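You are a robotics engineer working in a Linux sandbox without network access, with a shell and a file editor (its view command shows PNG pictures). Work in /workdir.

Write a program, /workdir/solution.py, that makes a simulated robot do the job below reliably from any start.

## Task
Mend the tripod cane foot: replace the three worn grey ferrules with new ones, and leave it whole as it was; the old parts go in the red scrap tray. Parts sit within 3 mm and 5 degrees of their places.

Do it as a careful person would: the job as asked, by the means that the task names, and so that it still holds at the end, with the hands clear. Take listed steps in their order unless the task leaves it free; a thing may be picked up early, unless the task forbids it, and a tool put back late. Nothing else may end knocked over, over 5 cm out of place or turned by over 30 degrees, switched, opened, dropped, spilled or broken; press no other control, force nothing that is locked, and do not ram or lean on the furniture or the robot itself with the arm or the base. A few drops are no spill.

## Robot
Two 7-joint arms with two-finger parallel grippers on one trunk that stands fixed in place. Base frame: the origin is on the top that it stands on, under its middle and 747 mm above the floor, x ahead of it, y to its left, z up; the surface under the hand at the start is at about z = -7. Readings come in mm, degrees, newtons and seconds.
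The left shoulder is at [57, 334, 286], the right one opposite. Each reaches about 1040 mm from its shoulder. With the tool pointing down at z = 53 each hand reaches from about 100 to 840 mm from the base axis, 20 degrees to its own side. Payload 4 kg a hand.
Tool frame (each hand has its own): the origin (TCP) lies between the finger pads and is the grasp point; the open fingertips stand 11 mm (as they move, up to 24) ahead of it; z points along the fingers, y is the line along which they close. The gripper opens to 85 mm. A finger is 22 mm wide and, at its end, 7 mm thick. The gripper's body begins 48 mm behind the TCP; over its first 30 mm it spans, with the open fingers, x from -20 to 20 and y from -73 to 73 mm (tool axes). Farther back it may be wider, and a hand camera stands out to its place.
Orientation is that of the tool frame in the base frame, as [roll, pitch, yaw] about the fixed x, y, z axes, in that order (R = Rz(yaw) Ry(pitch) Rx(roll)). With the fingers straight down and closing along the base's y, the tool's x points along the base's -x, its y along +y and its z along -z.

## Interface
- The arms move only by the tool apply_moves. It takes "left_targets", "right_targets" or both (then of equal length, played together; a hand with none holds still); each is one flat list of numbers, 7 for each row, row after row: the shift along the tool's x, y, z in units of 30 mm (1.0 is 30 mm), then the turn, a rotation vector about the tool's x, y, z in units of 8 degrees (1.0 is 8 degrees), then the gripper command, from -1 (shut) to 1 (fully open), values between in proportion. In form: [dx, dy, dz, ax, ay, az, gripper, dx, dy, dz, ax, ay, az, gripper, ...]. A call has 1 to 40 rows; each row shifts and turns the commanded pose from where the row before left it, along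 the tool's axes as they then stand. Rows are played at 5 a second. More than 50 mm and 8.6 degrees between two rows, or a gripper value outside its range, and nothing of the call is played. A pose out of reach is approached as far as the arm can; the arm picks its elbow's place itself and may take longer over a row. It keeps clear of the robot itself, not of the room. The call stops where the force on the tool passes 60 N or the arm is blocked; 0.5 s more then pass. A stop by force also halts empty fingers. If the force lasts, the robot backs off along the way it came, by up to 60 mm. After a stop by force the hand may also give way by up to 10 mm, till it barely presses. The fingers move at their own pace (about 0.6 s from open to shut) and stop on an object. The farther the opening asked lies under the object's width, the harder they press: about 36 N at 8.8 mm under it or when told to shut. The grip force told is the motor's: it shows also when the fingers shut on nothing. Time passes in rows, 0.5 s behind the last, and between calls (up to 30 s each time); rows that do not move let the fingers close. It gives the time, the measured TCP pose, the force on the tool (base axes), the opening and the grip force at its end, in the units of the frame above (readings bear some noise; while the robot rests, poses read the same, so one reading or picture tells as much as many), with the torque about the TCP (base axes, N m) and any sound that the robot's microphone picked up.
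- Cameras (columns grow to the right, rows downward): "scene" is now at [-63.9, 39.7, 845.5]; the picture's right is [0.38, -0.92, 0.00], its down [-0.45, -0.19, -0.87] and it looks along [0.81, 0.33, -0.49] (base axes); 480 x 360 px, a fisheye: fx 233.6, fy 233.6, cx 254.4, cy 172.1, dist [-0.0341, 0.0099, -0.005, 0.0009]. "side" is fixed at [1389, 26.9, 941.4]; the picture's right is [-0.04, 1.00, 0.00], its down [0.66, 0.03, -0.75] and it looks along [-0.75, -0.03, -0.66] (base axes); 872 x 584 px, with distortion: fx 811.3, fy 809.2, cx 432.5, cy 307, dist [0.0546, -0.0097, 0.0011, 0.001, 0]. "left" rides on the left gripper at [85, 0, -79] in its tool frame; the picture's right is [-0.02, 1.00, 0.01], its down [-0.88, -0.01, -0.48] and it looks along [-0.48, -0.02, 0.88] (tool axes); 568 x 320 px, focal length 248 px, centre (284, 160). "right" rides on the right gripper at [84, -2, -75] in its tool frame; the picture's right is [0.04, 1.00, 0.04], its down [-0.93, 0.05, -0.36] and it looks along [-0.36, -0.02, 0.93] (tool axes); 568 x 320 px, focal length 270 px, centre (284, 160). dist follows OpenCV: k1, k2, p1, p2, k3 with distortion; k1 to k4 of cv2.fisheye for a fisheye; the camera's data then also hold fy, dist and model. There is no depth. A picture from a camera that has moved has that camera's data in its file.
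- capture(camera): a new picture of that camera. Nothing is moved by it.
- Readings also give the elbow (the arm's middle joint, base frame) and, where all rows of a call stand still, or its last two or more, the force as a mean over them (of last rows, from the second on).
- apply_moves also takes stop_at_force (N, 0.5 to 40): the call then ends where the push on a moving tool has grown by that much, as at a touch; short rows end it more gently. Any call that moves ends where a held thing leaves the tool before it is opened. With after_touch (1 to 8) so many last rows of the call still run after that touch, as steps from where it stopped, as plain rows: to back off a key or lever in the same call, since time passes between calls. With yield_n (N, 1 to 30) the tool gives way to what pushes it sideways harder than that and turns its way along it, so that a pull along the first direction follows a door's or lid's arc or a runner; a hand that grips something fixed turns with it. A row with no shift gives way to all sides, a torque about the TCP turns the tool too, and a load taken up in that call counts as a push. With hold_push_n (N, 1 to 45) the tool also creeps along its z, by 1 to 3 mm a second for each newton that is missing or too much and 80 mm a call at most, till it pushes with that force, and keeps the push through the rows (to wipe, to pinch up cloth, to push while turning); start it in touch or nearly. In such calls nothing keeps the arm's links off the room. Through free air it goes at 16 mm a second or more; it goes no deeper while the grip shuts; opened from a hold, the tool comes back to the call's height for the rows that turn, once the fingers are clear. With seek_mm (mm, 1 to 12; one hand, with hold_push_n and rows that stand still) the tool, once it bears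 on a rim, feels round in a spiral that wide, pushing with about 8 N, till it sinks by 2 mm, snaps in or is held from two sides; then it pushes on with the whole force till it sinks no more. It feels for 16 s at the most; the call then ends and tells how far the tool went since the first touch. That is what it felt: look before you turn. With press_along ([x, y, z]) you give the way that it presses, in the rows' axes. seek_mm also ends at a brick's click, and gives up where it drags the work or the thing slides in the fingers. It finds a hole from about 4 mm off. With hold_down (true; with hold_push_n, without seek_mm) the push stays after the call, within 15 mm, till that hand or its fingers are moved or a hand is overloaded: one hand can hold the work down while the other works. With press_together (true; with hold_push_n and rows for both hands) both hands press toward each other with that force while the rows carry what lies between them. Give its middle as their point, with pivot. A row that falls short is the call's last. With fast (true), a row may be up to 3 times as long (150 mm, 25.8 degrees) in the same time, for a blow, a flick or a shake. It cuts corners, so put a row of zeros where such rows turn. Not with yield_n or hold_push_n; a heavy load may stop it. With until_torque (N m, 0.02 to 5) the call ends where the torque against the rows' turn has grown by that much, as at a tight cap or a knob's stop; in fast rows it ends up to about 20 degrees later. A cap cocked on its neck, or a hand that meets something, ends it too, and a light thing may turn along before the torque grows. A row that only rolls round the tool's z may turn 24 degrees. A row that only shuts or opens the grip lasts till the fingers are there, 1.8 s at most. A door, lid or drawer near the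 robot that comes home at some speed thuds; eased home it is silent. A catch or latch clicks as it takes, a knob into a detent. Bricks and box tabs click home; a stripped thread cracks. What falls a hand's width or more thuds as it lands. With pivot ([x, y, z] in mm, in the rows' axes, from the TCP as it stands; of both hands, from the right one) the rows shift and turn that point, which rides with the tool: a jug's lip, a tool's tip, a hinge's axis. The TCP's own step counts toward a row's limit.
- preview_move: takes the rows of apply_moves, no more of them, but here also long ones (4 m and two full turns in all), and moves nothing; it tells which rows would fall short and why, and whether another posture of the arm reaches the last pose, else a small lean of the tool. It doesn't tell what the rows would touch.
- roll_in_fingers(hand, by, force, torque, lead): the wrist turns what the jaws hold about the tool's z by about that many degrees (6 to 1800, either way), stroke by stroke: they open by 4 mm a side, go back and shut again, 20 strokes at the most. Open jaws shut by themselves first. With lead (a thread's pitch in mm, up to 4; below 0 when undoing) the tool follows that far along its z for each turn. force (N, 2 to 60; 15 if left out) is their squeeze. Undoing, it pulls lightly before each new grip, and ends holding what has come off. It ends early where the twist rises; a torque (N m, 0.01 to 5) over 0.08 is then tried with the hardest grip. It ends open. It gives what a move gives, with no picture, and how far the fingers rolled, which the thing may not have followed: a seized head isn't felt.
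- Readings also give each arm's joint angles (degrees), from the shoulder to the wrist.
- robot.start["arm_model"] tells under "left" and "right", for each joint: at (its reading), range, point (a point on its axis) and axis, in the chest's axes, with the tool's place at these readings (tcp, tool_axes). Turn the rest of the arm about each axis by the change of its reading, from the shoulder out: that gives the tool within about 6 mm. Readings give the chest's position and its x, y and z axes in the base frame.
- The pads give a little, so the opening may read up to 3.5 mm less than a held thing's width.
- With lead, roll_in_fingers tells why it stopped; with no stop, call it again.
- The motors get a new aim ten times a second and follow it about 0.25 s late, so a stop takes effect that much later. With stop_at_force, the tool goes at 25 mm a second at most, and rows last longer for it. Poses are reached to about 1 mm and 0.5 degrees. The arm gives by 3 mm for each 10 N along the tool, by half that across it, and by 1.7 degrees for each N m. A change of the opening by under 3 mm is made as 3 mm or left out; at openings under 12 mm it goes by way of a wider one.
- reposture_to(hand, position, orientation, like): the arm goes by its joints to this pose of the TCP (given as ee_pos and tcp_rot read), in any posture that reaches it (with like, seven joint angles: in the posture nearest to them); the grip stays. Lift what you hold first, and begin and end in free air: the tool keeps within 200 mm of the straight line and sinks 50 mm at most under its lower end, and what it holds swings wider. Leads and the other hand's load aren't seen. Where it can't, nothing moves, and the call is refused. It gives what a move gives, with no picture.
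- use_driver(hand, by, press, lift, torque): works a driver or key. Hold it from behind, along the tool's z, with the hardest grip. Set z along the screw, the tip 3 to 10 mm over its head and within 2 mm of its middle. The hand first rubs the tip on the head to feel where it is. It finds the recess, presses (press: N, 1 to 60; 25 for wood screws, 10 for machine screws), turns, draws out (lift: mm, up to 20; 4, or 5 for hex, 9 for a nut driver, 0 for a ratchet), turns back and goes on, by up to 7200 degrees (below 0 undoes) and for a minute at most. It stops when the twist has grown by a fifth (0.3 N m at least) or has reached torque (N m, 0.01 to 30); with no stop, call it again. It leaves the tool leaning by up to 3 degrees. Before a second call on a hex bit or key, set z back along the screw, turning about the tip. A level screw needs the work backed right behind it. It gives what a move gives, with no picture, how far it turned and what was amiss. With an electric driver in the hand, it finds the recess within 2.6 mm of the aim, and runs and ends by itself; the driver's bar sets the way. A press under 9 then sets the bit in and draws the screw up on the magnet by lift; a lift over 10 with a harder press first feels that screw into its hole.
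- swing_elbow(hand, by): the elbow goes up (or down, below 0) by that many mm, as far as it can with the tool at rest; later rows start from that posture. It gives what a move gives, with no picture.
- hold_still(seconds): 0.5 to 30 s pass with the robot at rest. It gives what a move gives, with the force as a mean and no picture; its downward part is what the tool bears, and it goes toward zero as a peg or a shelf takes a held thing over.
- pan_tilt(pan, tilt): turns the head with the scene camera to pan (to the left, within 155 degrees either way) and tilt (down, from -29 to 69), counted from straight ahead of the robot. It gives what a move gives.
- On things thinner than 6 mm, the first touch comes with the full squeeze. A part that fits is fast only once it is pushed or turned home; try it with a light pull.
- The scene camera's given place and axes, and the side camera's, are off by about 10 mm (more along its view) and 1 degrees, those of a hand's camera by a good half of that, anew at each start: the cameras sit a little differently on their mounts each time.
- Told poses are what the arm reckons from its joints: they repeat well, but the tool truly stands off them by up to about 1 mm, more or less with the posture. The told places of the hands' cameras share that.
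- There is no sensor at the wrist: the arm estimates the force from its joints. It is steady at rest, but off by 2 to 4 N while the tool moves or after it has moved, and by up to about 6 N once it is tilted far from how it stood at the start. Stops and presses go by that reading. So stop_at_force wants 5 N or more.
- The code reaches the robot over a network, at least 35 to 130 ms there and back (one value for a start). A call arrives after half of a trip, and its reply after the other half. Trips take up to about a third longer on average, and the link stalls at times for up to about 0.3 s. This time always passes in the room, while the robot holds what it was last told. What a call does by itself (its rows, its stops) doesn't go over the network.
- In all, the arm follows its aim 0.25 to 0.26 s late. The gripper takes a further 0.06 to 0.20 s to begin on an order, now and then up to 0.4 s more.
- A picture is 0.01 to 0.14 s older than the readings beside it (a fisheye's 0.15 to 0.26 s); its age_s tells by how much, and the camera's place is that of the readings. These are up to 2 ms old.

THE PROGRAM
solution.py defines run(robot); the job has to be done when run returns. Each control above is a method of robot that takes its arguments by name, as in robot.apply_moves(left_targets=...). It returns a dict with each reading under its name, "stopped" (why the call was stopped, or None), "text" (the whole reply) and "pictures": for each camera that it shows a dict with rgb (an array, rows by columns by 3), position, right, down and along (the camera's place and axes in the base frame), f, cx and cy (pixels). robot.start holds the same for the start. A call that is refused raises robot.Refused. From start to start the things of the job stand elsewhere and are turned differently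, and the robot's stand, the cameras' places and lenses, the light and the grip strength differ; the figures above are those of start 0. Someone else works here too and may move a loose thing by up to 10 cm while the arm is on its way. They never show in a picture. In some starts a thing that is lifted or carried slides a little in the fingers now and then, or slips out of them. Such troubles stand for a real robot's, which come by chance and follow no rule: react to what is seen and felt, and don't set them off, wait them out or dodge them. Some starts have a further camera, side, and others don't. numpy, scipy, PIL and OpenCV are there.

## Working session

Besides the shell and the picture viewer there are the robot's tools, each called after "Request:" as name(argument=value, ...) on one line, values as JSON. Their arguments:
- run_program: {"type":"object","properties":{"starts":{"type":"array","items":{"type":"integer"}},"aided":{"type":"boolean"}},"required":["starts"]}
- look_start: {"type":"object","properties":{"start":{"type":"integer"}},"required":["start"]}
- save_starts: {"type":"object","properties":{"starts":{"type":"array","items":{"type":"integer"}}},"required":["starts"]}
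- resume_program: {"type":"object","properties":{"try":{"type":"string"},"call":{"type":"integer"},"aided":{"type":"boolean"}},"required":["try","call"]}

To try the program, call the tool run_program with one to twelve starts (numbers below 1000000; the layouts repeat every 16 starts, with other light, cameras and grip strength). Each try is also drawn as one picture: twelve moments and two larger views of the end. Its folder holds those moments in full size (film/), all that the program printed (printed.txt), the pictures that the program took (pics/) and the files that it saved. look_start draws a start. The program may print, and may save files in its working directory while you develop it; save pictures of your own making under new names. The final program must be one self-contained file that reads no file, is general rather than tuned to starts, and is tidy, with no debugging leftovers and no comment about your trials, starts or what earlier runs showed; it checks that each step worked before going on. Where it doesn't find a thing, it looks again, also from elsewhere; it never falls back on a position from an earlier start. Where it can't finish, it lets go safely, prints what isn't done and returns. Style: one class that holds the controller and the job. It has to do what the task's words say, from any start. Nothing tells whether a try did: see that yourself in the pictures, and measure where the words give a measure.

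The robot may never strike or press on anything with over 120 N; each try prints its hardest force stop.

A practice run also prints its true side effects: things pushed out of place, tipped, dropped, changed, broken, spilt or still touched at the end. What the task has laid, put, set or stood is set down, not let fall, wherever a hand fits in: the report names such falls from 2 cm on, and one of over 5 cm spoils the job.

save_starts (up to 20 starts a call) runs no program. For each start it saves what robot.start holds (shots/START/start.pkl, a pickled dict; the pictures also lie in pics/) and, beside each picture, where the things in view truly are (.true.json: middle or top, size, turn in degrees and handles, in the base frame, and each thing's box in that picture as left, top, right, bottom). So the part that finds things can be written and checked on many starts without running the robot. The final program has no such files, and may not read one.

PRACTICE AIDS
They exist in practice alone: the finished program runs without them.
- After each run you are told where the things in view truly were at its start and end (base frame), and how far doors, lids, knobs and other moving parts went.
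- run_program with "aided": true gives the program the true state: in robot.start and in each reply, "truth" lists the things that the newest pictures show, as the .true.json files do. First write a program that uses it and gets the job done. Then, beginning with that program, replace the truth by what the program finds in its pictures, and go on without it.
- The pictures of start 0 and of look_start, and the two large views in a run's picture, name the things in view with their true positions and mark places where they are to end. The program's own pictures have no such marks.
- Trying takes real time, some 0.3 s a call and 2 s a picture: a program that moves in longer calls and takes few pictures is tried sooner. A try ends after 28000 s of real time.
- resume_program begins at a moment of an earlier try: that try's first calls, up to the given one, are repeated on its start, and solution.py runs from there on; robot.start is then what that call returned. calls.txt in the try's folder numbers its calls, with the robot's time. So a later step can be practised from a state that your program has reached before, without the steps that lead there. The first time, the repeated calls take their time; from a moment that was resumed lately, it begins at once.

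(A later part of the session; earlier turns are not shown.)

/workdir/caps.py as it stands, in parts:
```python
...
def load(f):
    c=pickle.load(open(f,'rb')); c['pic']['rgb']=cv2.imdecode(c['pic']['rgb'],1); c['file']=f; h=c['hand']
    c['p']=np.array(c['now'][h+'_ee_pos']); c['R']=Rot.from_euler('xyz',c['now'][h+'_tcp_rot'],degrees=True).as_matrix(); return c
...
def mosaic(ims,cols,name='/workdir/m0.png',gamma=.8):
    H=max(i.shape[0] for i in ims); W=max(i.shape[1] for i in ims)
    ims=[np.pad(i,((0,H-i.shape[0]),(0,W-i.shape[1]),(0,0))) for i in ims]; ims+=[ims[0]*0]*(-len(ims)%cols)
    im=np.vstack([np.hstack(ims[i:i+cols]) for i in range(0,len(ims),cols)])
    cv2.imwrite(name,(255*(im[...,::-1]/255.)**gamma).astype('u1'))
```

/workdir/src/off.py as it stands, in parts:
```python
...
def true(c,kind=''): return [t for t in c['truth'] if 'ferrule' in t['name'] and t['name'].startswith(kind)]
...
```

Request:
run_program(starts=[1600,1613,1601,1607], aided=true)

```text
start 1600: the program ran to its end; ended at 548 s after 341 calls; force stops 0; side effects: none; picture: runs/017_start1600/film.png
truly, at the start (base frame, mm): new black ferrule middle [698.0, 190.0, 21.0], turned -128.0 degrees; new black ferrule middle [708.0, 73.0, 21.0], turned 115.0 degrees; new black ferrule middle [504.0, 135.0, 21.0], turned 67.0 degrees; worn grey ferrule middle [617.0, -87.0, 91.0], turned 92.0 degrees; worn grey ferrule middle [612.0, 77.0, 91.0], turned 92.0 degrees; worn grey ferrule middle [473.0, -9.0, 91.0], turned 92.0 degrees; scrap top [607.0, -198.0, 7.0], turned -97.0 degrees; tripod cane foot middle [543.0, -7.0, 52.0], turned 92.0 degrees; muscle stimulator middle [353.0, -378.0, 51.0], turned 2.0 degrees; blue shorts middle [546.0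, 433.0, 25.0], its own corners (two of the hem, then the upper outer ends) [[597.0, 426.0, -6.0], [587.0, 545.0, -6.0], [478.0, 555.0, -2.0], [457.0, 405.0, -4.0]], the middle of its top edge [525.0, 511.0, -6.0], 19% lying open; red scrap tray middle [607.0, -198.0, 18.0], turned -97.0 degrees; cane repair board middle [568.0, -6.0, 13.0], turned 92.0 degrees; suction unit middle [613.0, -370.0, 51.0], turned 2.0 degrees; electrotherapy board middle [486.0, -464.0, -2.0], turned 2.0 degrees; green plug middle [283.0, -459.0, 10.0], turned 28.0 degrees; yellow lead middle [487.0, -503.0, 5.0]
truly, at the end (base frame, mm): new black ferrule middle [616.0, -88.0, 91.0], turned -144.0 degrees; new black ferrule middle [615.0, 76.0, 91.0], turned 86.0 degrees; new black ferrule middle [474.0, -7.0, 91.0], turned 53.0 degrees; worn grey ferrule middle [654.0, -190.0, 25.0], turned 47.0 degrees; worn grey ferrule middle [558.0, -206.0, 25.0], turned 136.0 degrees; worn grey ferrule middle [606.0, -184.0, 25.0], turned 121.0 degrees; scrap top [607.0, -198.0, 7.0], turned -97.0 degrees; muscle stimulator middle [353.0, -378.0, 51.0], turned 2.0 degrees; blue shorts middle [546.0, 433.0, 25.0], its own corners (two of the hem, then the upper outer ends) [[597.0, 426.0, -6.0], [587.0, 545.0, -6.0], [478.0, 555.0, -2.0], [457.0, 405.0, -4.0]], the middle of its top edge [525.0, 511.0, -6.0], 19% lying open; suction unit middle [613.0, -370.0, 51.0], turned 2.0 degrees; electrotherapy board middle [486.0, -464.0, -2.0], turned 2.0 degrees; yellow lead middle [487.0, -503.0, 5.0]; black lead middle [481.0, -518.0, 7.0]; green lead middle [479.0, -522.0, 9.0]; red lead middle [488.0, -544.0, 5.0]; green plug middle [283.0, -459.0, 10.0], turned 28.0 degrees
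164 Setback: a new ferrule is not where it was
341 Done: new ferrules fitted, worn ones in the tray.
341 end ['new', 'new', 'new'] cpu 12

start 1613: the program ran to its end; ended at 542 s after 327 calls; force stops 0; side effects: none; picture: runs/017_start1613/film.png
truly, at the start (base frame, mm): new black ferrule middle [616.0, -100.0, 23.0], turned 174.0 degrees; new black ferrule middle [595.0, 44.0, 23.0], turned -70.0 degrees; new black ferrule middle [343.0, 171.0, 23.0], turned 108.0 degrees; worn grey ferrule middle [548.0, -79.0, 93.0], turned 98.0 degrees; worn grey ferrule middle [525.0, 83.0, 93.0], turned 98.0 degrees; worn grey ferrule middle [396.0, -18.0, 93.0], turned 98.0 degrees; scrap top [488.0, -196.0, 8.0], turned -85.0 degrees; red scrap tray middle [488.0, -196.0, 19.0], turned -85.0 degrees; tripod cane foot middle [466.0, -8.0, 53.0], turned 98.0 degrees; suction unit middle [575.0, -361.0, 53.0], turned 8.0 degrees; cane repair board middle [490.0, -4.0, 14.0], turned 98.0 degrees; muscle stimulator middle [318.0, -397.0, 53.0], turned 8.0 degrees; blue shorts middle [419.0, 430.0, 27.0], its own corners (two of the hem, then the upper outer ends) [[471.0, 428.0, -4.0], [448.0, 546.0, -4.0], [339.0, 543.0, -1.0], [334.0, 392.0, -3.0]], the middle of its top edge [390.0, 505.0, -4.0], 19% lying open
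truly, at the end (base frame, mm): new black ferrule middle [526.0, 83.0, 93.0], turned 144.0 degrees; new black ferrule middle [548.0, -80.0, 93.0], turned -89.0 degrees; new black ferrule middle [397.0, -17.0, 93.0], turned 99.0 degrees; worn grey ferrule middle [535.0, -178.0, 27.0], turned 9.0 degrees; worn grey ferrule middle [440.0, -186.0, 27.0], turned 128.0 degrees; worn grey ferrule middle [487.0, -183.0, 27.0], turned 151.0 degrees; scrap top [489.0, -196.0, 8.0], turned -85.0 degrees; suction unit middle [575.0, -361.0, 53.0], turned 8.0 degrees; blue shorts middle [419.0, 430.0, 27.0], its own corners (two of the hem, then the upper outer ends) [[471.0, 428.0, -4.0], [448.0, 546.0, -4.0], [339.0, 543.0, -1.0], [334.0, 392.0, -3.0]], the middle of its top edge [390.0, 505.0, -4.0], 19% lying open; muscle stimulator middle [318.0, -397.0, 53.0], turned 8.0 degrees; green lead middle [458.0, -483.0, 8.0]; electrotherapy board middle [459.0, -468.0, -1.0], turned 8.0 degrees; yellow lead middle [472.0, -511.0, 7.0]; red scrap tray middle [489.0, -196.0, 19.0], turned -85.0 degrees; black lead middle [473.0, -548.0, 8.0]; red lead middle [472.0, -559.0, 7.0]
327 Done: new ferrules fitted, worn ones in the tray.
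327 end ['new', 'new', 'new'] cpu 12

start 1601: the program ran to its end; ended at 664 s after 400 calls; force stops 2, the hardest at 82 N; side effects: qc old1 is still touched; picture: runs/017_start1601/film.png
truly, at the start (base frame, mm): new black ferrule middle [590.0, -79.0, 25.0], turned -125.0 degrees; new black ferrule middle [564.0, 72.0, 25.0], turned -4.0 degrees; new black ferrule middle [412.0, 219.0, 25.0], turned -22.0 degrees; worn grey ferrule middle [519.0, -94.0, 95.0], turned 102.0 degrees; worn grey ferrule middle [486.0, 67.0, 95.0], turned 102.0 degrees; worn grey ferrule middle [364.0, -42.0, 95.0], turned 102.0 degrees; scrap top [476.0, -228.0, 11.0], turned -73.0 degrees; tripod cane foot middle [433.0, -28.0, 56.0], turned 102.0 degrees; red scrap tray middle [476.0, -228.0, 22.0], turned -73.0 degrees; cane repair board middle [457.0, -23.0, 17.0], turned 102.0 degrees; suction unit middle [565.0, -373.0, 55.0], turned 12.0 degrees; blue shorts middle [358.0, 405.0, 29.0], its own corners (two of the hem, then the upper outer ends) [[410.0, 407.0, -2.0], [379.0, 523.0, -2.0], [271.0, 514.0, 2.0], [276.0, 362.0, 0.0]], the middle of its top edge [324.0, 479.0, -2.0], 19% lying open; muscle stimulator middle [310.0, -426.0, 55.0], turned 12.0 degrees
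truly, at the end (base frame, mm): new black ferrule middle [499.0, -113.0, 95.0], turned -100.0 degrees; new black ferrule middle [558.0, 60.0, 25.0], turned -5.0 degrees; new black ferrule middle [353.0, -38.0, 95.0], turned -22.0 degrees; worn grey ferrule middle [524.0, -240.0, 29.0], turned 43.0 degrees; worn grey ferrule middle [434.0, -265.0, 53.0], turned -99.0 degrees; worn grey ferrule middle [469.0, -228.0, 29.0], turned 178.0 degrees; scrap top [473.0, -242.0, 11.0], turned -73.0 degrees; red scrap tray middle [473.0, -242.0, 22.0], turned -73.0 degrees; suction unit middle [565.0, -373.0, 55.0], turned 12.0 degrees; muscle stimulator middle [310.0, -426.0, 55.0], turned 12.0 degrees; tripod cane foot middle [424.0, -35.0, 56.0], turned 93.0 degrees; cane repair board middle [449.0, -34.0, 17.0], turned 101.0 degrees; green lead middle [456.0, -486.0, 9.0]; electrotherapy board middle [456.0, -488.0, 2.0], turned 12.0 degrees; yellow lead middle [462.0, -509.0, 9.0]; black lead middle [450.0, -553.0, 11.0]
256 Setback: the tray is not where it was
268 Setback: something is in the way of setting a ferrule down
274 Setback: the left hand fell short of its goal
283 Setback: the tray is not where it was
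294 Setback: stopped in row 15 (left hand): the force on the tool passed its limit at 82 N (the readings are from after the stop); the commanded pose is now the measured one
306 Setback: the left hand fell short of its goal
309 Setback: the left hand fell short of its goal
311 Setback: stopped in row 20 (left hand): the arm was blocked (upper arm on something outside); the commanded pose is now the measured one
326 Setback: something is in the way of setting a ferrule down
334 Setback: something is in the way of setting a ferrule down
343 Setback: something is in the way of setting a ferrule down
353 Setback: the tray is not where it was
364 Setback: the tray is not where it was
373 Setback: the tray is not where it was
400 Not done: 1 of the legs lack a new ferrule that is pressed home; 1 of the worn ferrules are not in the scrap tray
400 end ['new', 'new', 'bare'] cpu 10

start 1607: the program ran to its end; ended at 557 s after 346 calls; force stops 0; side effects: none; picture: runs/017_start1607/film.png
truly, at the start (base frame, mm): new black ferrule middle [612.0, -37.0, 24.0], turned 96.0 degrees; new black ferrule middle [485.0, 184.0, 24.0], turned -114.0 degrees; new black ferrule middle [377.0, 142.0, 24.0], turned 83.0 degrees; worn grey ferrule middle [550.0, -130.0, 94.0], turned 95.0 degrees; worn grey ferrule middle [535.0, 34.0, 94.0], turned 95.0 degrees; worn grey ferrule middle [401.0, -61.0, 94.0], turned 95.0 degrees; scrap top [486.0, -230.0, 9.0], turned -83.0 degrees; tripod cane foot middle [472.0, -54.0, 54.0], turned 95.0 degrees; red scrap tray middle [486.0, -230.0, 20.0], turned -83.0 degrees; cane repair board middle [496.0, -52.0, 15.0], turned 95.0 degrees; blue shorts middle [447.0, 385.0, 28.0], its own corners (two of the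 hem, then the upper outer ends) [[498.0, 381.0, -4.0], [481.0, 499.0, -4.0], [372.0, 502.0, 0.0], [360.0, 351.0, -2.0]], the middle of its top edge [421.0, 461.0, -4.0], 19% lying open; suction unit middle [563.0, -412.0, 54.0], turned 5.0 degrees; muscle stimulator middle [305.0, -436.0, 54.0], turned 5.0 degrees
truly, at the end (base frame, mm): new black ferrule middle [537.0, 33.0, 94.0], turned 95.0 degrees; new black ferrule middle [550.0, -130.0, 94.0], turned -112.0 degrees; new black ferrule middle [402.0, -60.0, 94.0], turned 72.0 degrees; worn grey ferrule middle [535.0, -238.0, 28.0], turned 34.0 degrees; worn grey ferrule middle [437.0, -222.0, 28.0], turned 125.0 degrees; worn grey ferrule middle [484.0, -214.0, 28.0], turned 5.0 degrees; scrap top [486.0, -230.0, 9.0], turned -83.0 degrees; suction unit middle [563.0, -412.0, 54.0], turned 5.0 degrees; blue shorts middle [447.0, 385.0, 28.0], its own corners (two of the hem, then the upper outer ends) [[498.0, 381.0, -4.0], [481.0, 499.0, -4.0], [372.0, 502.0, 0.0], [360.0, 351.0, -2.0]], the middle of its top edge [421.0, 461.0, -4.0], 19% lying open; muscle stimulator middle [305.0, -436.0, 54.0], turned 5.0 degrees; red scrap tray middle [486.0, -230.0, 20.0], turned -83.0 degrees; green lead middle [447.0, -524.0, 8.0]; electrotherapy board middle [442.0, -514.0, 0.0], turned 5.0 degrees; yellow lead middle [449.0, -549.0, 8.0]; black lead middle [443.0, -579.0, 8.0]; green plug middle [670.0, -491.0, 12.0], turned 100.0 degrees
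346 Done: new ferrules fitted, worn ones in the tray.
346 end ['new', 'new', 'new'] cpu 12
```

```bash
cd /workdir; cat > lg.sh <<'E'
# lg.sh run from to
awk -v a=$2 -v b=$3 '$1=="####"{if(n>=a&&n<=b)print;next}{n=$1+0} n>=a&&n<=b' runs/$1/log.txt | sed -E 's/(work|clear_away|take_stock)\///; s/enter\///; s/travel\//t\//; s/settle_elbow/elb/; s/\[\(.*\)\]//; s/\.[0-9] / /g; s/stopped in row/row/' | cut -c1-${4:-170}
E
sh lg.sh 017_start1601 249 312
```

```text
249 t398 discard/look_at_tray/look/t/move l p 457 -66 204 r 157 -9 -19 F 1 0 1 w 34 58 q -5 60 -85 90 56 62 -60 de -9  
250 t401 discard/look_at_tray/look/t/move l p 437 -152 204 r -180 -25 -68 F 2 -1 0 w 34 58 q 10 60 -84 88 72 64 -29 de -9  
251 discard/look_at_tray/look/see left 
252 t403 discard/set_down/t/move l p 365 -182 191 r -133 -21 -98 F 1 -2 1 w 34 57 q 39 51 -62 108 105 77 -60 de 79  
253 t404 discard/set_down/t/elb l p 365 -182 191 r -134 -21 -98 F 1 -1 1 w 34 58 q 34 64 -80 108 113 94 -54 de -2  
254 t407 discard/set_down/t/move l p 387 -237 69 r -97 4 -105 F -0 -4 0 w 34 58 q 73 76 -21 90 119 95 -64 de 119  
255 t409 discard/set_down/t/elb l p 387 -237 69 r -97 4 -105 F -2 -4 0 w 34 58 q 56 91 -54 90 148 117 -42 de 15  
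256 discard/set_down/see left 
#### Setback: the tray is not where it was
257 t411 move l p 387 -236 109 r -97 4 -105 F -1 -2 1 w 34 57  
258 t413 discard/look_at_tray/look/t/move l p 372 -192 189 r -127 -18 -101 F 0 -0 1 w 34 57 q 44 52 -58 108 109 81 -60 de 86  
259 t414 discard/look_at_tray/look/t/elb l p 373 -192 189 r -127 -18 -101 F 0 -1 1 w 34 57 q 38 65 -76 107 118 98 -52 de 5  
260 t417 discard/look_at_tray/look/t/move l p 436 -151 203 r 180 -25 -68 F 1 -0 1 w 34 58 q 10 74 -103 88 88 82 -34 de -104  
261 t418 discard/look_at_tray/look/t/elb l p 435 -151 204 r 180 -25 -68 F 2 -2 1 w 34 58 q 9 59 -83 88 71 63 -29 de -5  
262 discard/look_at_tray/look/see left 
263 t421 discard/set_down/t/move l p 382 -179 191 r 172 -38 -19 F 1 -1 0 w 34 57 q 31 48 -64 102 92 63 -111 de 76  
264 t423 discard/set_down/t/elb l p 382 -179 190 r 172 -38 -19 F 0 -0 0 w 34 58 q 27 61 -82 102 102 82 -109 de -1  
265 t426 discard/set_down/t/move l p 385 -220 78 r 138 -42 36 F 0 -2 1 w 33 56 q 46 76 -62 98 124 96 -167 de 21  
266 discard/set_down/see left 
267 t428 discard/set_down/move l p 411 -229 59 r 138 -42 36 F -0 -2 1 w 33 56  
268 t429 discard/set_down/feel l p 411 -228 52 r 138 -42 35 F -0 -1 1 w 33 56 row 5 (left hand): touch 
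#### Setback: something is in the way of setting a ferrule down
269 t432 move l p 411 -228 92 r 138 -42 36 F -1 -2 -0 w 33 56  
270 t434 discard/look_at_tray/look/t/move l p 395 -189 189 r 169 -40 -12 F 1 -2 0 w 33 56 q 29 60 -78 100 103 81 -116 de 12  
271 t436 discard/look_at_tray/look/t/move l p 427 -159 201 r -180 -27 -57 F 0 -0 1 w 33 57 q 12 64 -90 92 85 71 -51 de -34  
272 t438 discard/look_at_tray/look/t/move l p 436 -152 204 r 180 -25 -68 F 1 -0 1 w 33 56 q 10 67 -94 88 80 73 -32 de -56  
273 discard/look_at_tray/look/see left 
274 t441 discard/set_down/t/move l p 352 -242 184 r -137 -26 -48 F -0 -2 0 w 33 56 q 66 67 -51 54 87 105 -69 de 44  ['left hand out of reach, approached as far as the arm
#### Setback: the left hand fell short of its goal
275 t442 move l p 351 -241 224 r -137 -26 -48 F 0 -2 -0 w 33 56  
276 t444 discard/look_at_tray/look/t/move l p 409 -181 211 r -166 -20 -60 F 0 -1 0 w 33 56 q 29 52 -69 82 73 74 -47 de 40  
277 t446 discard/look_at_tray/look/t/move l p 437 -151 203 r -180 -25 -68 F 1 -2 1 w 33 56 q 9 58 -81 88 70 61 -29 de 3  
278 discard/look_at_tray/look/see left 
279 t448 discard/set_down/t/move l p 365 -181 191 r -133 -21 -98 F -0 -0 1 w 33 56 q 40 48 -59 109 104 73 -60 de 91  
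280 t450 discard/set_down/t/elb l p 365 -182 191 r -134 -21 -98 F -1 -1 1 w 33 56 q 34 64 -80 108 114 94 -54 de -3  
281 t453 discard/set_down/t/move l p 387 -237 70 r -97 4 -105 F -0 -2 1 w 33 56 q 73 76 -21 90 119 95 -64 de 119  
282 t455 discard/set_down/t/elb l p 388 -237 70 r -97 4 -105 F 0 -3 2 w 33 57 q 56 91 -54 89 148 117 -42 de 13  
283 discard/set_down/see left 
#### Setback: the tray is not where it was
284 t456 move l p 387 -237 109 r -97 4 -105 F -0 -4 1 w 33 56  
285 t458 discard/look_at_tray/look/t/move l p 373 -192 189 r -126 -17 -101 F -0 -2 -0 w 33 56 q 44 52 -58 108 110 81 -59 de 86  
286 t460 discard/look_at_tray/look/t/elb l p 373 -192 189 r -126 -17 -101 F 0 -2 0 w 33 56 q 38 66 -76 107 118 98 -52 de 5  
287 t462 discard/look_at_tray/look/t/move l p 436 -151 204 r 179 -25 -68 F 1 -2 2 w 33 56 q 11 74 -103 88 88 82 -34 de -105  
288 t464 discard/look_at_tray/look/t/elb l p 437 -151 204 r 180 -25 -68 F 1 -0 1 w 33 56 q 9 60 -84 88 71 63 -29 de -6  
289 discard/look_at_tray/look/see left 
290 t466 discard/set_down/t/move l p 461 -132 199 r 144 -16 -27 F 1 -1 2 w 33 56 q -5 70 -88 88 59 52 -46 de -48  
291 t468 discard/set_down/t/move l p 494 -106 190 r 121 32 -4 F 2 -2 3 w 33 56 q -13 89 -93 79 36 53 -62 de -107  
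292 t470 discard/set_down/t/elb l p 494 -106 190 r 121 32 -4 F 1 -1 2 w 33 56 q -12 74 -70 79 1 47 -38 de -3  
293 t472 discard/set_down/t/move l p 519 -86 185 r 114 75 -3 F 1 -2 2 w 33 56 q -11 86 -66 65 -16 65 -57 de -9  
294 t476 discard/set_down/t/move l p 509 -149 127 r -65 56 171 F 1 -4 5 w 33 56 q 3 103 -63 44 -31 82 -90 de -7 row 15 (left hand): the force on the tool passed its limit
#### Setback: row 15 (left hand): the force on the tool passed its limit at 82 N (the readings are from after the stop); the commanded pose is now the measured one
295 t478 move l p 510 -148 167 r -65 56 172 F 0 -2 3 w 33 56  
296 t480 discard/look_at_tray/look/t/move l p 496 -139 185 r 123 74 6 F 2 -1 4 w 33 56 q -7 84 -66 68 -17 57 -58 de -5  
297 t482 discard/look_at_tray/look/t/move l p 479 -143 191 r 123 31 -2 F 1 -1 3 w 33 56 q -7 71 -67 80 -1 43 -40 de 12  
298 t484 discard/look_at_tray/look/t/move l p 460 -146 196 r 136 -7 -18 F 2 -0 2 w 33 56 q -1 56 -63 87 15 36 -26 de 52  
299 t485 discard/look_at_tray/look/t/move l p 446 -149 201 r 161 -25 -47 F 2 -1 1 w 33 56 q 9 46 -58 89 32 38 -18 de 79  
300 t487 discard/look_at_tray/look/t/elb l p 445 -149 201 r 161 -25 -46 F 1 -1 1 w 33 56 q 3 60 -81 88 61 52 -37 de -1  
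301 t489 discard/look_at_tray/look/t/move l p 436 -151 205 r -180 -25 -68 F 2 -1 1 w 33 56 q 10 55 -78 88 66 58 -27 de 18  
302 discard/look_at_tray/look/see left 
303 t491 discard/set_down/t/move l p 411 -135 193 r 148 -36 -26 F 2 -2 2 w 33 56 q -3 51 -72 115 104 24 -97 de 59  
304 t493 discard/set_down/t/move l p 385 -120 183 r 113 -18 8 F 1 -2 3 w 33 56 q -12 91 -91 133 151 51 -139 de -144  
305 t495 discard/set_down/t/elb l p 384 -120 182 r 113 -18 8 F 1 -0 2 w 33 57 q -10 71 -72 133 173 41 -174 de -1  
306 t498 discard/set_down/t/move l p 395 -193 95 r 110 -11 13 F 1 13 54 w 33 57 q -3 108 -85 122 167 52 -144 de -179  
#### Setback: the left hand fell short of its goal
307 t498 move l p 390 -195 95 r 111 -10 13 F -13 -8 30 w 33 56 row 1 (left hand): the force on the tool passed its limit at 62 N (the readings are from after the stop) 
308 t501 discard/look_at_tray/look/t/move l p 409 -190 114 r 116 42 36 F 4 0 1 w 33 56 q -1 122 -105 121 155 59 -175 de -292  ['left hand out of reach, approached as far 
309 t502 discard/look_at_tray/look/t/move l p 407 -192 116 r 117 43 36 F 6 1 1 w 33 56 q -1 123 -105 121 155 59 -175 de -294  ['left hand out of reach, approached as far 
#### Setback: the left hand fell short of its goal
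310 t503 move l p 398 -192 138 r 120 46 38 F 2 -1 3 w 33 56  ['the left upper arm leant on something, up to 150 N']
311 t508 discard/look_at_tray/look/t/move l p 405 -184 167 r 119 47 40 F 2 -2 2 w 33 56 q 5 121 -117 124 149 70 -176 de -330 row 20 (left hand): the arm was blocked (uppe
#### Setback: row 20 (left hand): the arm was blocked (upper arm on something outside); the commanded pose is now the measured one
312 t517 move l p 405 -182 185 r -132 -60 -124 F 2 -1 2 w 33 55  ['hardest press of base, trunk or arm so far: 45 N']
```

```bash
cd /workdir; cat > show.py <<'E'
import sys; from caps import *
d=sys.argv[1]; mosaic([load(f'runs/{d}/cap_{int(n):03d}.pkl')['pic']['rgb'] for n in sys.argv[2:]],2)
E
ls runs/017_start1601 | grep cap_2[5-9] | tr '\n' ' '; python3 show.py 017_start1601 $(ls runs/017_start1601 | grep -oP 'cap_\K2[5-6].' | head -4)
```

```text
cap_251.pkl cap_256.pkl cap_262.pkl cap_266.pkl cap_273.pkl cap_278.pkl cap_283.pkl cap_289.pkl 
```

View /workdir/m0.png

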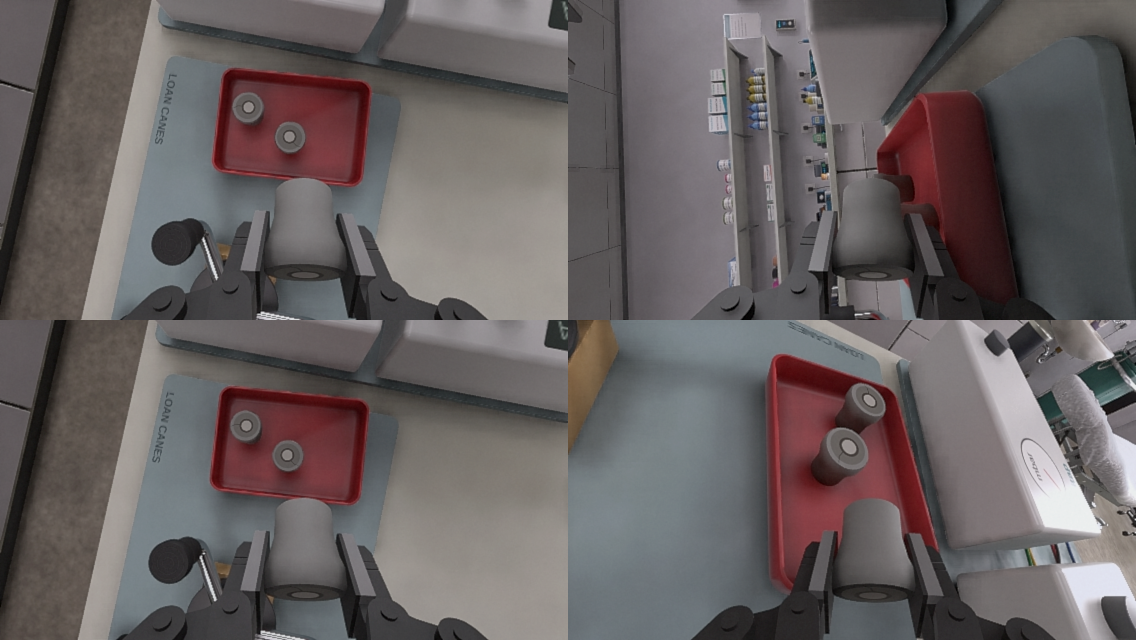

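```bash
cd /workdir; python3 - <<'E'
import json,glob
for s in (0,5,9):
    f=glob.glob(f'shots/{s}/**/*scene*.true.json',recursive=True)[0]; T=json.load(open(f)); T=T if isinstance(T,list) else T.get('things',T)
    print([(t['name'],t.get('size'),t.get('centre')) for t in T if 'board' in t['name'] or 'unit' in t['name'] or 'stim' in t['name']])
E
cat src/t_plan.py; sh lg.sh 017_start1607 100 160 150 | grep -v -E "park|t/"
```

```text
[('muscle stimulator', [240.0, 110.0, 97.0], [353.0, -378.0, 51.0]), ('cane repair board', [540.0, 300.0, 40.0], [568.0, -6.0, 13.0]), ('suction unit', [240.0, 110.0, 97.0], [613.0, -370.0, 51.0])]
[('cane repair board', [540.0, 300.0, 40.0], [539.0, -14.0, 11.0]), ('muscle stimulator', [240.0, 110.0, 97.0], [531.0, -443.0, 49.0])]
[('cane repair board', [540.0, 300.0, 40.0], [567.0, -41.0, 14.0]), ('muscle stimulator', [240.0, 110.0, 97.0], [314.0, -387.0, 52.0]), ('suction unit', [240.0, 110.0, 97.0], [574.0, -408.0, 52.0])]
import sys,time,pickle; sys.path.insert(0,'/workdir')
exec(''.join(open(f).read() for f in('a_head.py','b_ctrl.py','c_plan.py')))
from lay import lay
class R_: start=pickle.load(open('/workdir/shots/14/start.pkl','rb'))
def desc(j,h,p,R):
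    e,w,b,r=j.posture(h,p,R); a=Rotation.from_matrix(R*[1,-1,-1]).as_euler('ZYX',degrees=True)
    return f'{h[0]} az{a[0]:.0f} ln{-a[1]:.0f} rl{a[2]:.0f} D{np.linalg.norm(w-SHOULDER[h]):.0f} b{b:.0f} r{r:.0f}'
def mk(s):
    L=lay(s); g=lambda n:[t for t in L if t['name']==n]
    j=FerruleSwap(R_); W=np.array([t['centre'] for t in g('worn grey ferrule')]); j.hub=W.mean(0)+18.7*UP; j.yaw=azimuth(W[np.argmin(W[:,0])]-j.hub)
    j.spares=[(np.array(t['centre'])+18.5*UP,UP) for t in g('new black ferrule')]; t=g('scrap')[0]; j.tray=(np.array(t['top']),t['yaw']+90)
    return j
if __name__=='__main__':
  for s in map(int,sys.argv[1:]):
    j=mk(s); t0=time.time()
    for leg in range(3):
        o=f'{s}/{leg}'
        for pulling in(1,0):
            c,h,held,R,(hp,hR)=j.plan_pair(leg,pulling); p=j.tread(leg)-R@held[0]
            gap=j.gap(j.body(h,p[None],R[None],50),j.body(OTHER[h],hp[None],hR[None],30*pulling)[0])[0]
            o+=f' | c{c:.0f} {desc(j,h,p,R)} + {desc(j,OTHER[h],hp,hR)} gap{gap:.0f}'
            if pulling:
                tc,_,pl=j.best(h,held,j.tray_places()); j.scrap.append(pl); o+=f' F{j.strength(h,p,R):.0f} tray{tc:.0f}'; j.wears[leg]='bare'
                P=[j.plan_carry(f,[(j.tread(leg),UP)]) for f in j.spares]; i=np.argmin([x[0] for x in P]); o+=f' | pick {[round(x[0]) for x in P]} {P[i][1][0]}{P[i][2]}'; j.spares.pop(i); j.wears[leg]='fast'
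        print(o)
  print(time.time()-t0)
100 t172 slide_on/let_go/move r p 400 -67 155 r 178 -19 94 F -0 3 -1 w 50 0  
107 t184 press_home/bear_on/move r p 517 -45 78 r -180 10 -45 F 0 1 0 w 0 22  
108 t186 press_home/bear_on/feel r p 519 -44 64 r 180 10 -45 F 0 -1 2 w 0 17 row 8 (right hand): touch 
109 t188 press_home/nudge r p 519 -44 64 r -180 10 -45 F 0 -1 13 w 0 17  
116 t198 press_home/grip l p 402 -59 181 r 180 0 -180 F -1 -2 3 w 0 22  
117 t199 press_home/bear_on/move l p 401 -59 150 r 180 -0 180 F 0 -2 2 w 0 22  
118 t201 press_home/bear_on/feel l p 402 -59 137 r 180 -0 -180 F -0 -2 3 w 0 21 row 8 (left hand): touch 
119 t202 press_home/nudge l p 402 -59 137 r -180 -0 -180 F -1 -1 10 w 0 17 | r p 519 -44 64 r -180 9 -45 F -3 -3 14 w 0 17  
120 t203 press_home/nudge l p 402 -59 137 r -180 -0 -180 F -1 0 15 w 0 17 | r p 519 -44 64 r -180 9 -45 F -4 -3 18 w 0 17  
121 t204 press_home/nudge l p 402 -59 137 r -180 0 -180 F -2 0 22 w 0 17 | r p 519 -44 64 r -179 9 -45 F -3 -2 19 w 0 17  
122 t206 press_home/nudge l p 402 -59 136 r -180 0 -180 F -1 1 27 w 0 18 | r p 519 -44 64 r -179 9 -45 F -4 -3 24 w 0 17  
123 t207 press_home/nudge l p 402 -59 136 r -180 0 -180 F -2 2 34 w 0 17 | r p 519 -44 64 r -179 9 -45 F -5 -3 29 w 0 17  
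124 t208 press_home/nudge l p 401 -59 135 r -180 0 -180 F -2 3 37 w 0 17 | r p 518 -44 63 r -179 9 -45 F -5 -3 37 w 0 17  ['heard: snap']
125 t209 press_home/withdraw/unload/nudge l p 402 -59 136 r -180 0 -180 F 2 -2 18 w 0 16 | r p 519 -44 64 r -179 9 -45 F 3 3 15 w 0 16  
126 t211 press_home/withdraw/unload/nudge l p 402 -59 136 r -180 0 -180 F 1 -4 6 w 0 17 | r p 518 -45 64 r -179 10 -45 F 1 3 6 w 0 17  
127 t212 press_home/withdraw/unload/nudge l p 401 -58 136 r -180 0 -180 F 1 -4 5 w 0 21 | r p 517 -46 64 r -180 10 -45 F 1 1 3 w 0 17  
128 t213 press_home/withdraw/let_go/grip l p 401 -58 136 r -180 0 -180 F 0 -4 5 w 0 17  
129 t214 press_home/withdraw/let_go/move l p 401 -57 175 r 180 -0 -180 F -0 -1 1 w 0 21  
133 t222 press_home/withdraw/let_go/grip r p 517 -46 64 r -180 10 -45 F 0 1 4 w 0 17  
134 t224 press_home/withdraw/let_go/move r p 519 -50 103 r -180 10 -45 F 1 2 -0 w 0 22  
140 t238 pull_off/reach_round/move l p 518 -82 92 r 180 -50 -55 F 1 -0 6 w 34 0  
141 t241 pull_off/reach_round/feel l p 526 -95 62 r -180 -50 -56 F 0 1 6 w 34 0  
142 t243 pull_off/reach_round/move l p 526 -93 62 r -180 -50 -56 F 0 0 6 w 34 0  
143 t244 pull_off/grip l p 524 -93 63 r -180 -50 -56 F 1 0 7 w 16 26  
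148 t250 pull_off/reach_round/move r p 547 -134 141 r 180 -20 75 F 1 1 -1 w 50 0  
149 t253 pull_off/reach_round/feel r p 549 -129 109 r 180 -20 75 F 1 1 1 w 50 0  
150 t254 pull_off/reach_round/move r p 549 -130 109 r 180 -20 75 F 0 2 -0 w 50 0  
151 t256 pull_off/elb r p 549 -130 109 r 180 -20 75 F 0 2 -0 w 50 0 q -27 64 -77 98 61 55 13 de 2  
152 t257 pull_off/grip r p 549 -130 109 r 180 -20 75 F -0 2 0 w 34 27  
153 t258 pull_off/nudge l p 524 -93 63 r -180 -50 -56 F -2 1 13 w 16 27 | r p 548 -130 109 r 180 -20 75 F 1 2 -9 w 34 27  
154 t259 pull_off/nudge l p 524 -94 64 r -180 -51 -56 F -1 1 19 w 16 27 | r p 548 -129 111 r 179 -20 76 F 1 2 -17 w 34 27  
155 t260 pull_off/nudge l p 525 -93 61 r -180 -50 -55 F -2 3 20 w 16 27 | r p 549 -129 120 r 180 -20 75 F 1 4 0 w 34 27  ['heard: pop']
156 t262 pull_off/unload/nudge l p 525 -93 61 r -180 -50 -56 F 1 -0 12 w 16 26  
157 t263 pull_off/unload/nudge l p 525 -93 61 r -180 -50 -56 F 2 -1 10 w 16 27  
158 t265 pull_off/move r p 549 -129 154 r -180 -20 75 F 0 2 -2 w 34 26  
159 t266 pull_off/move r p 547 -138 202 r -180 -20 75 F -0 2 -1 w 34 27  
160 t268 pull_off/let_go/grip l p 525 -92 61 r -180 -50 -55 F 0 -0 7 w 34 0  
```

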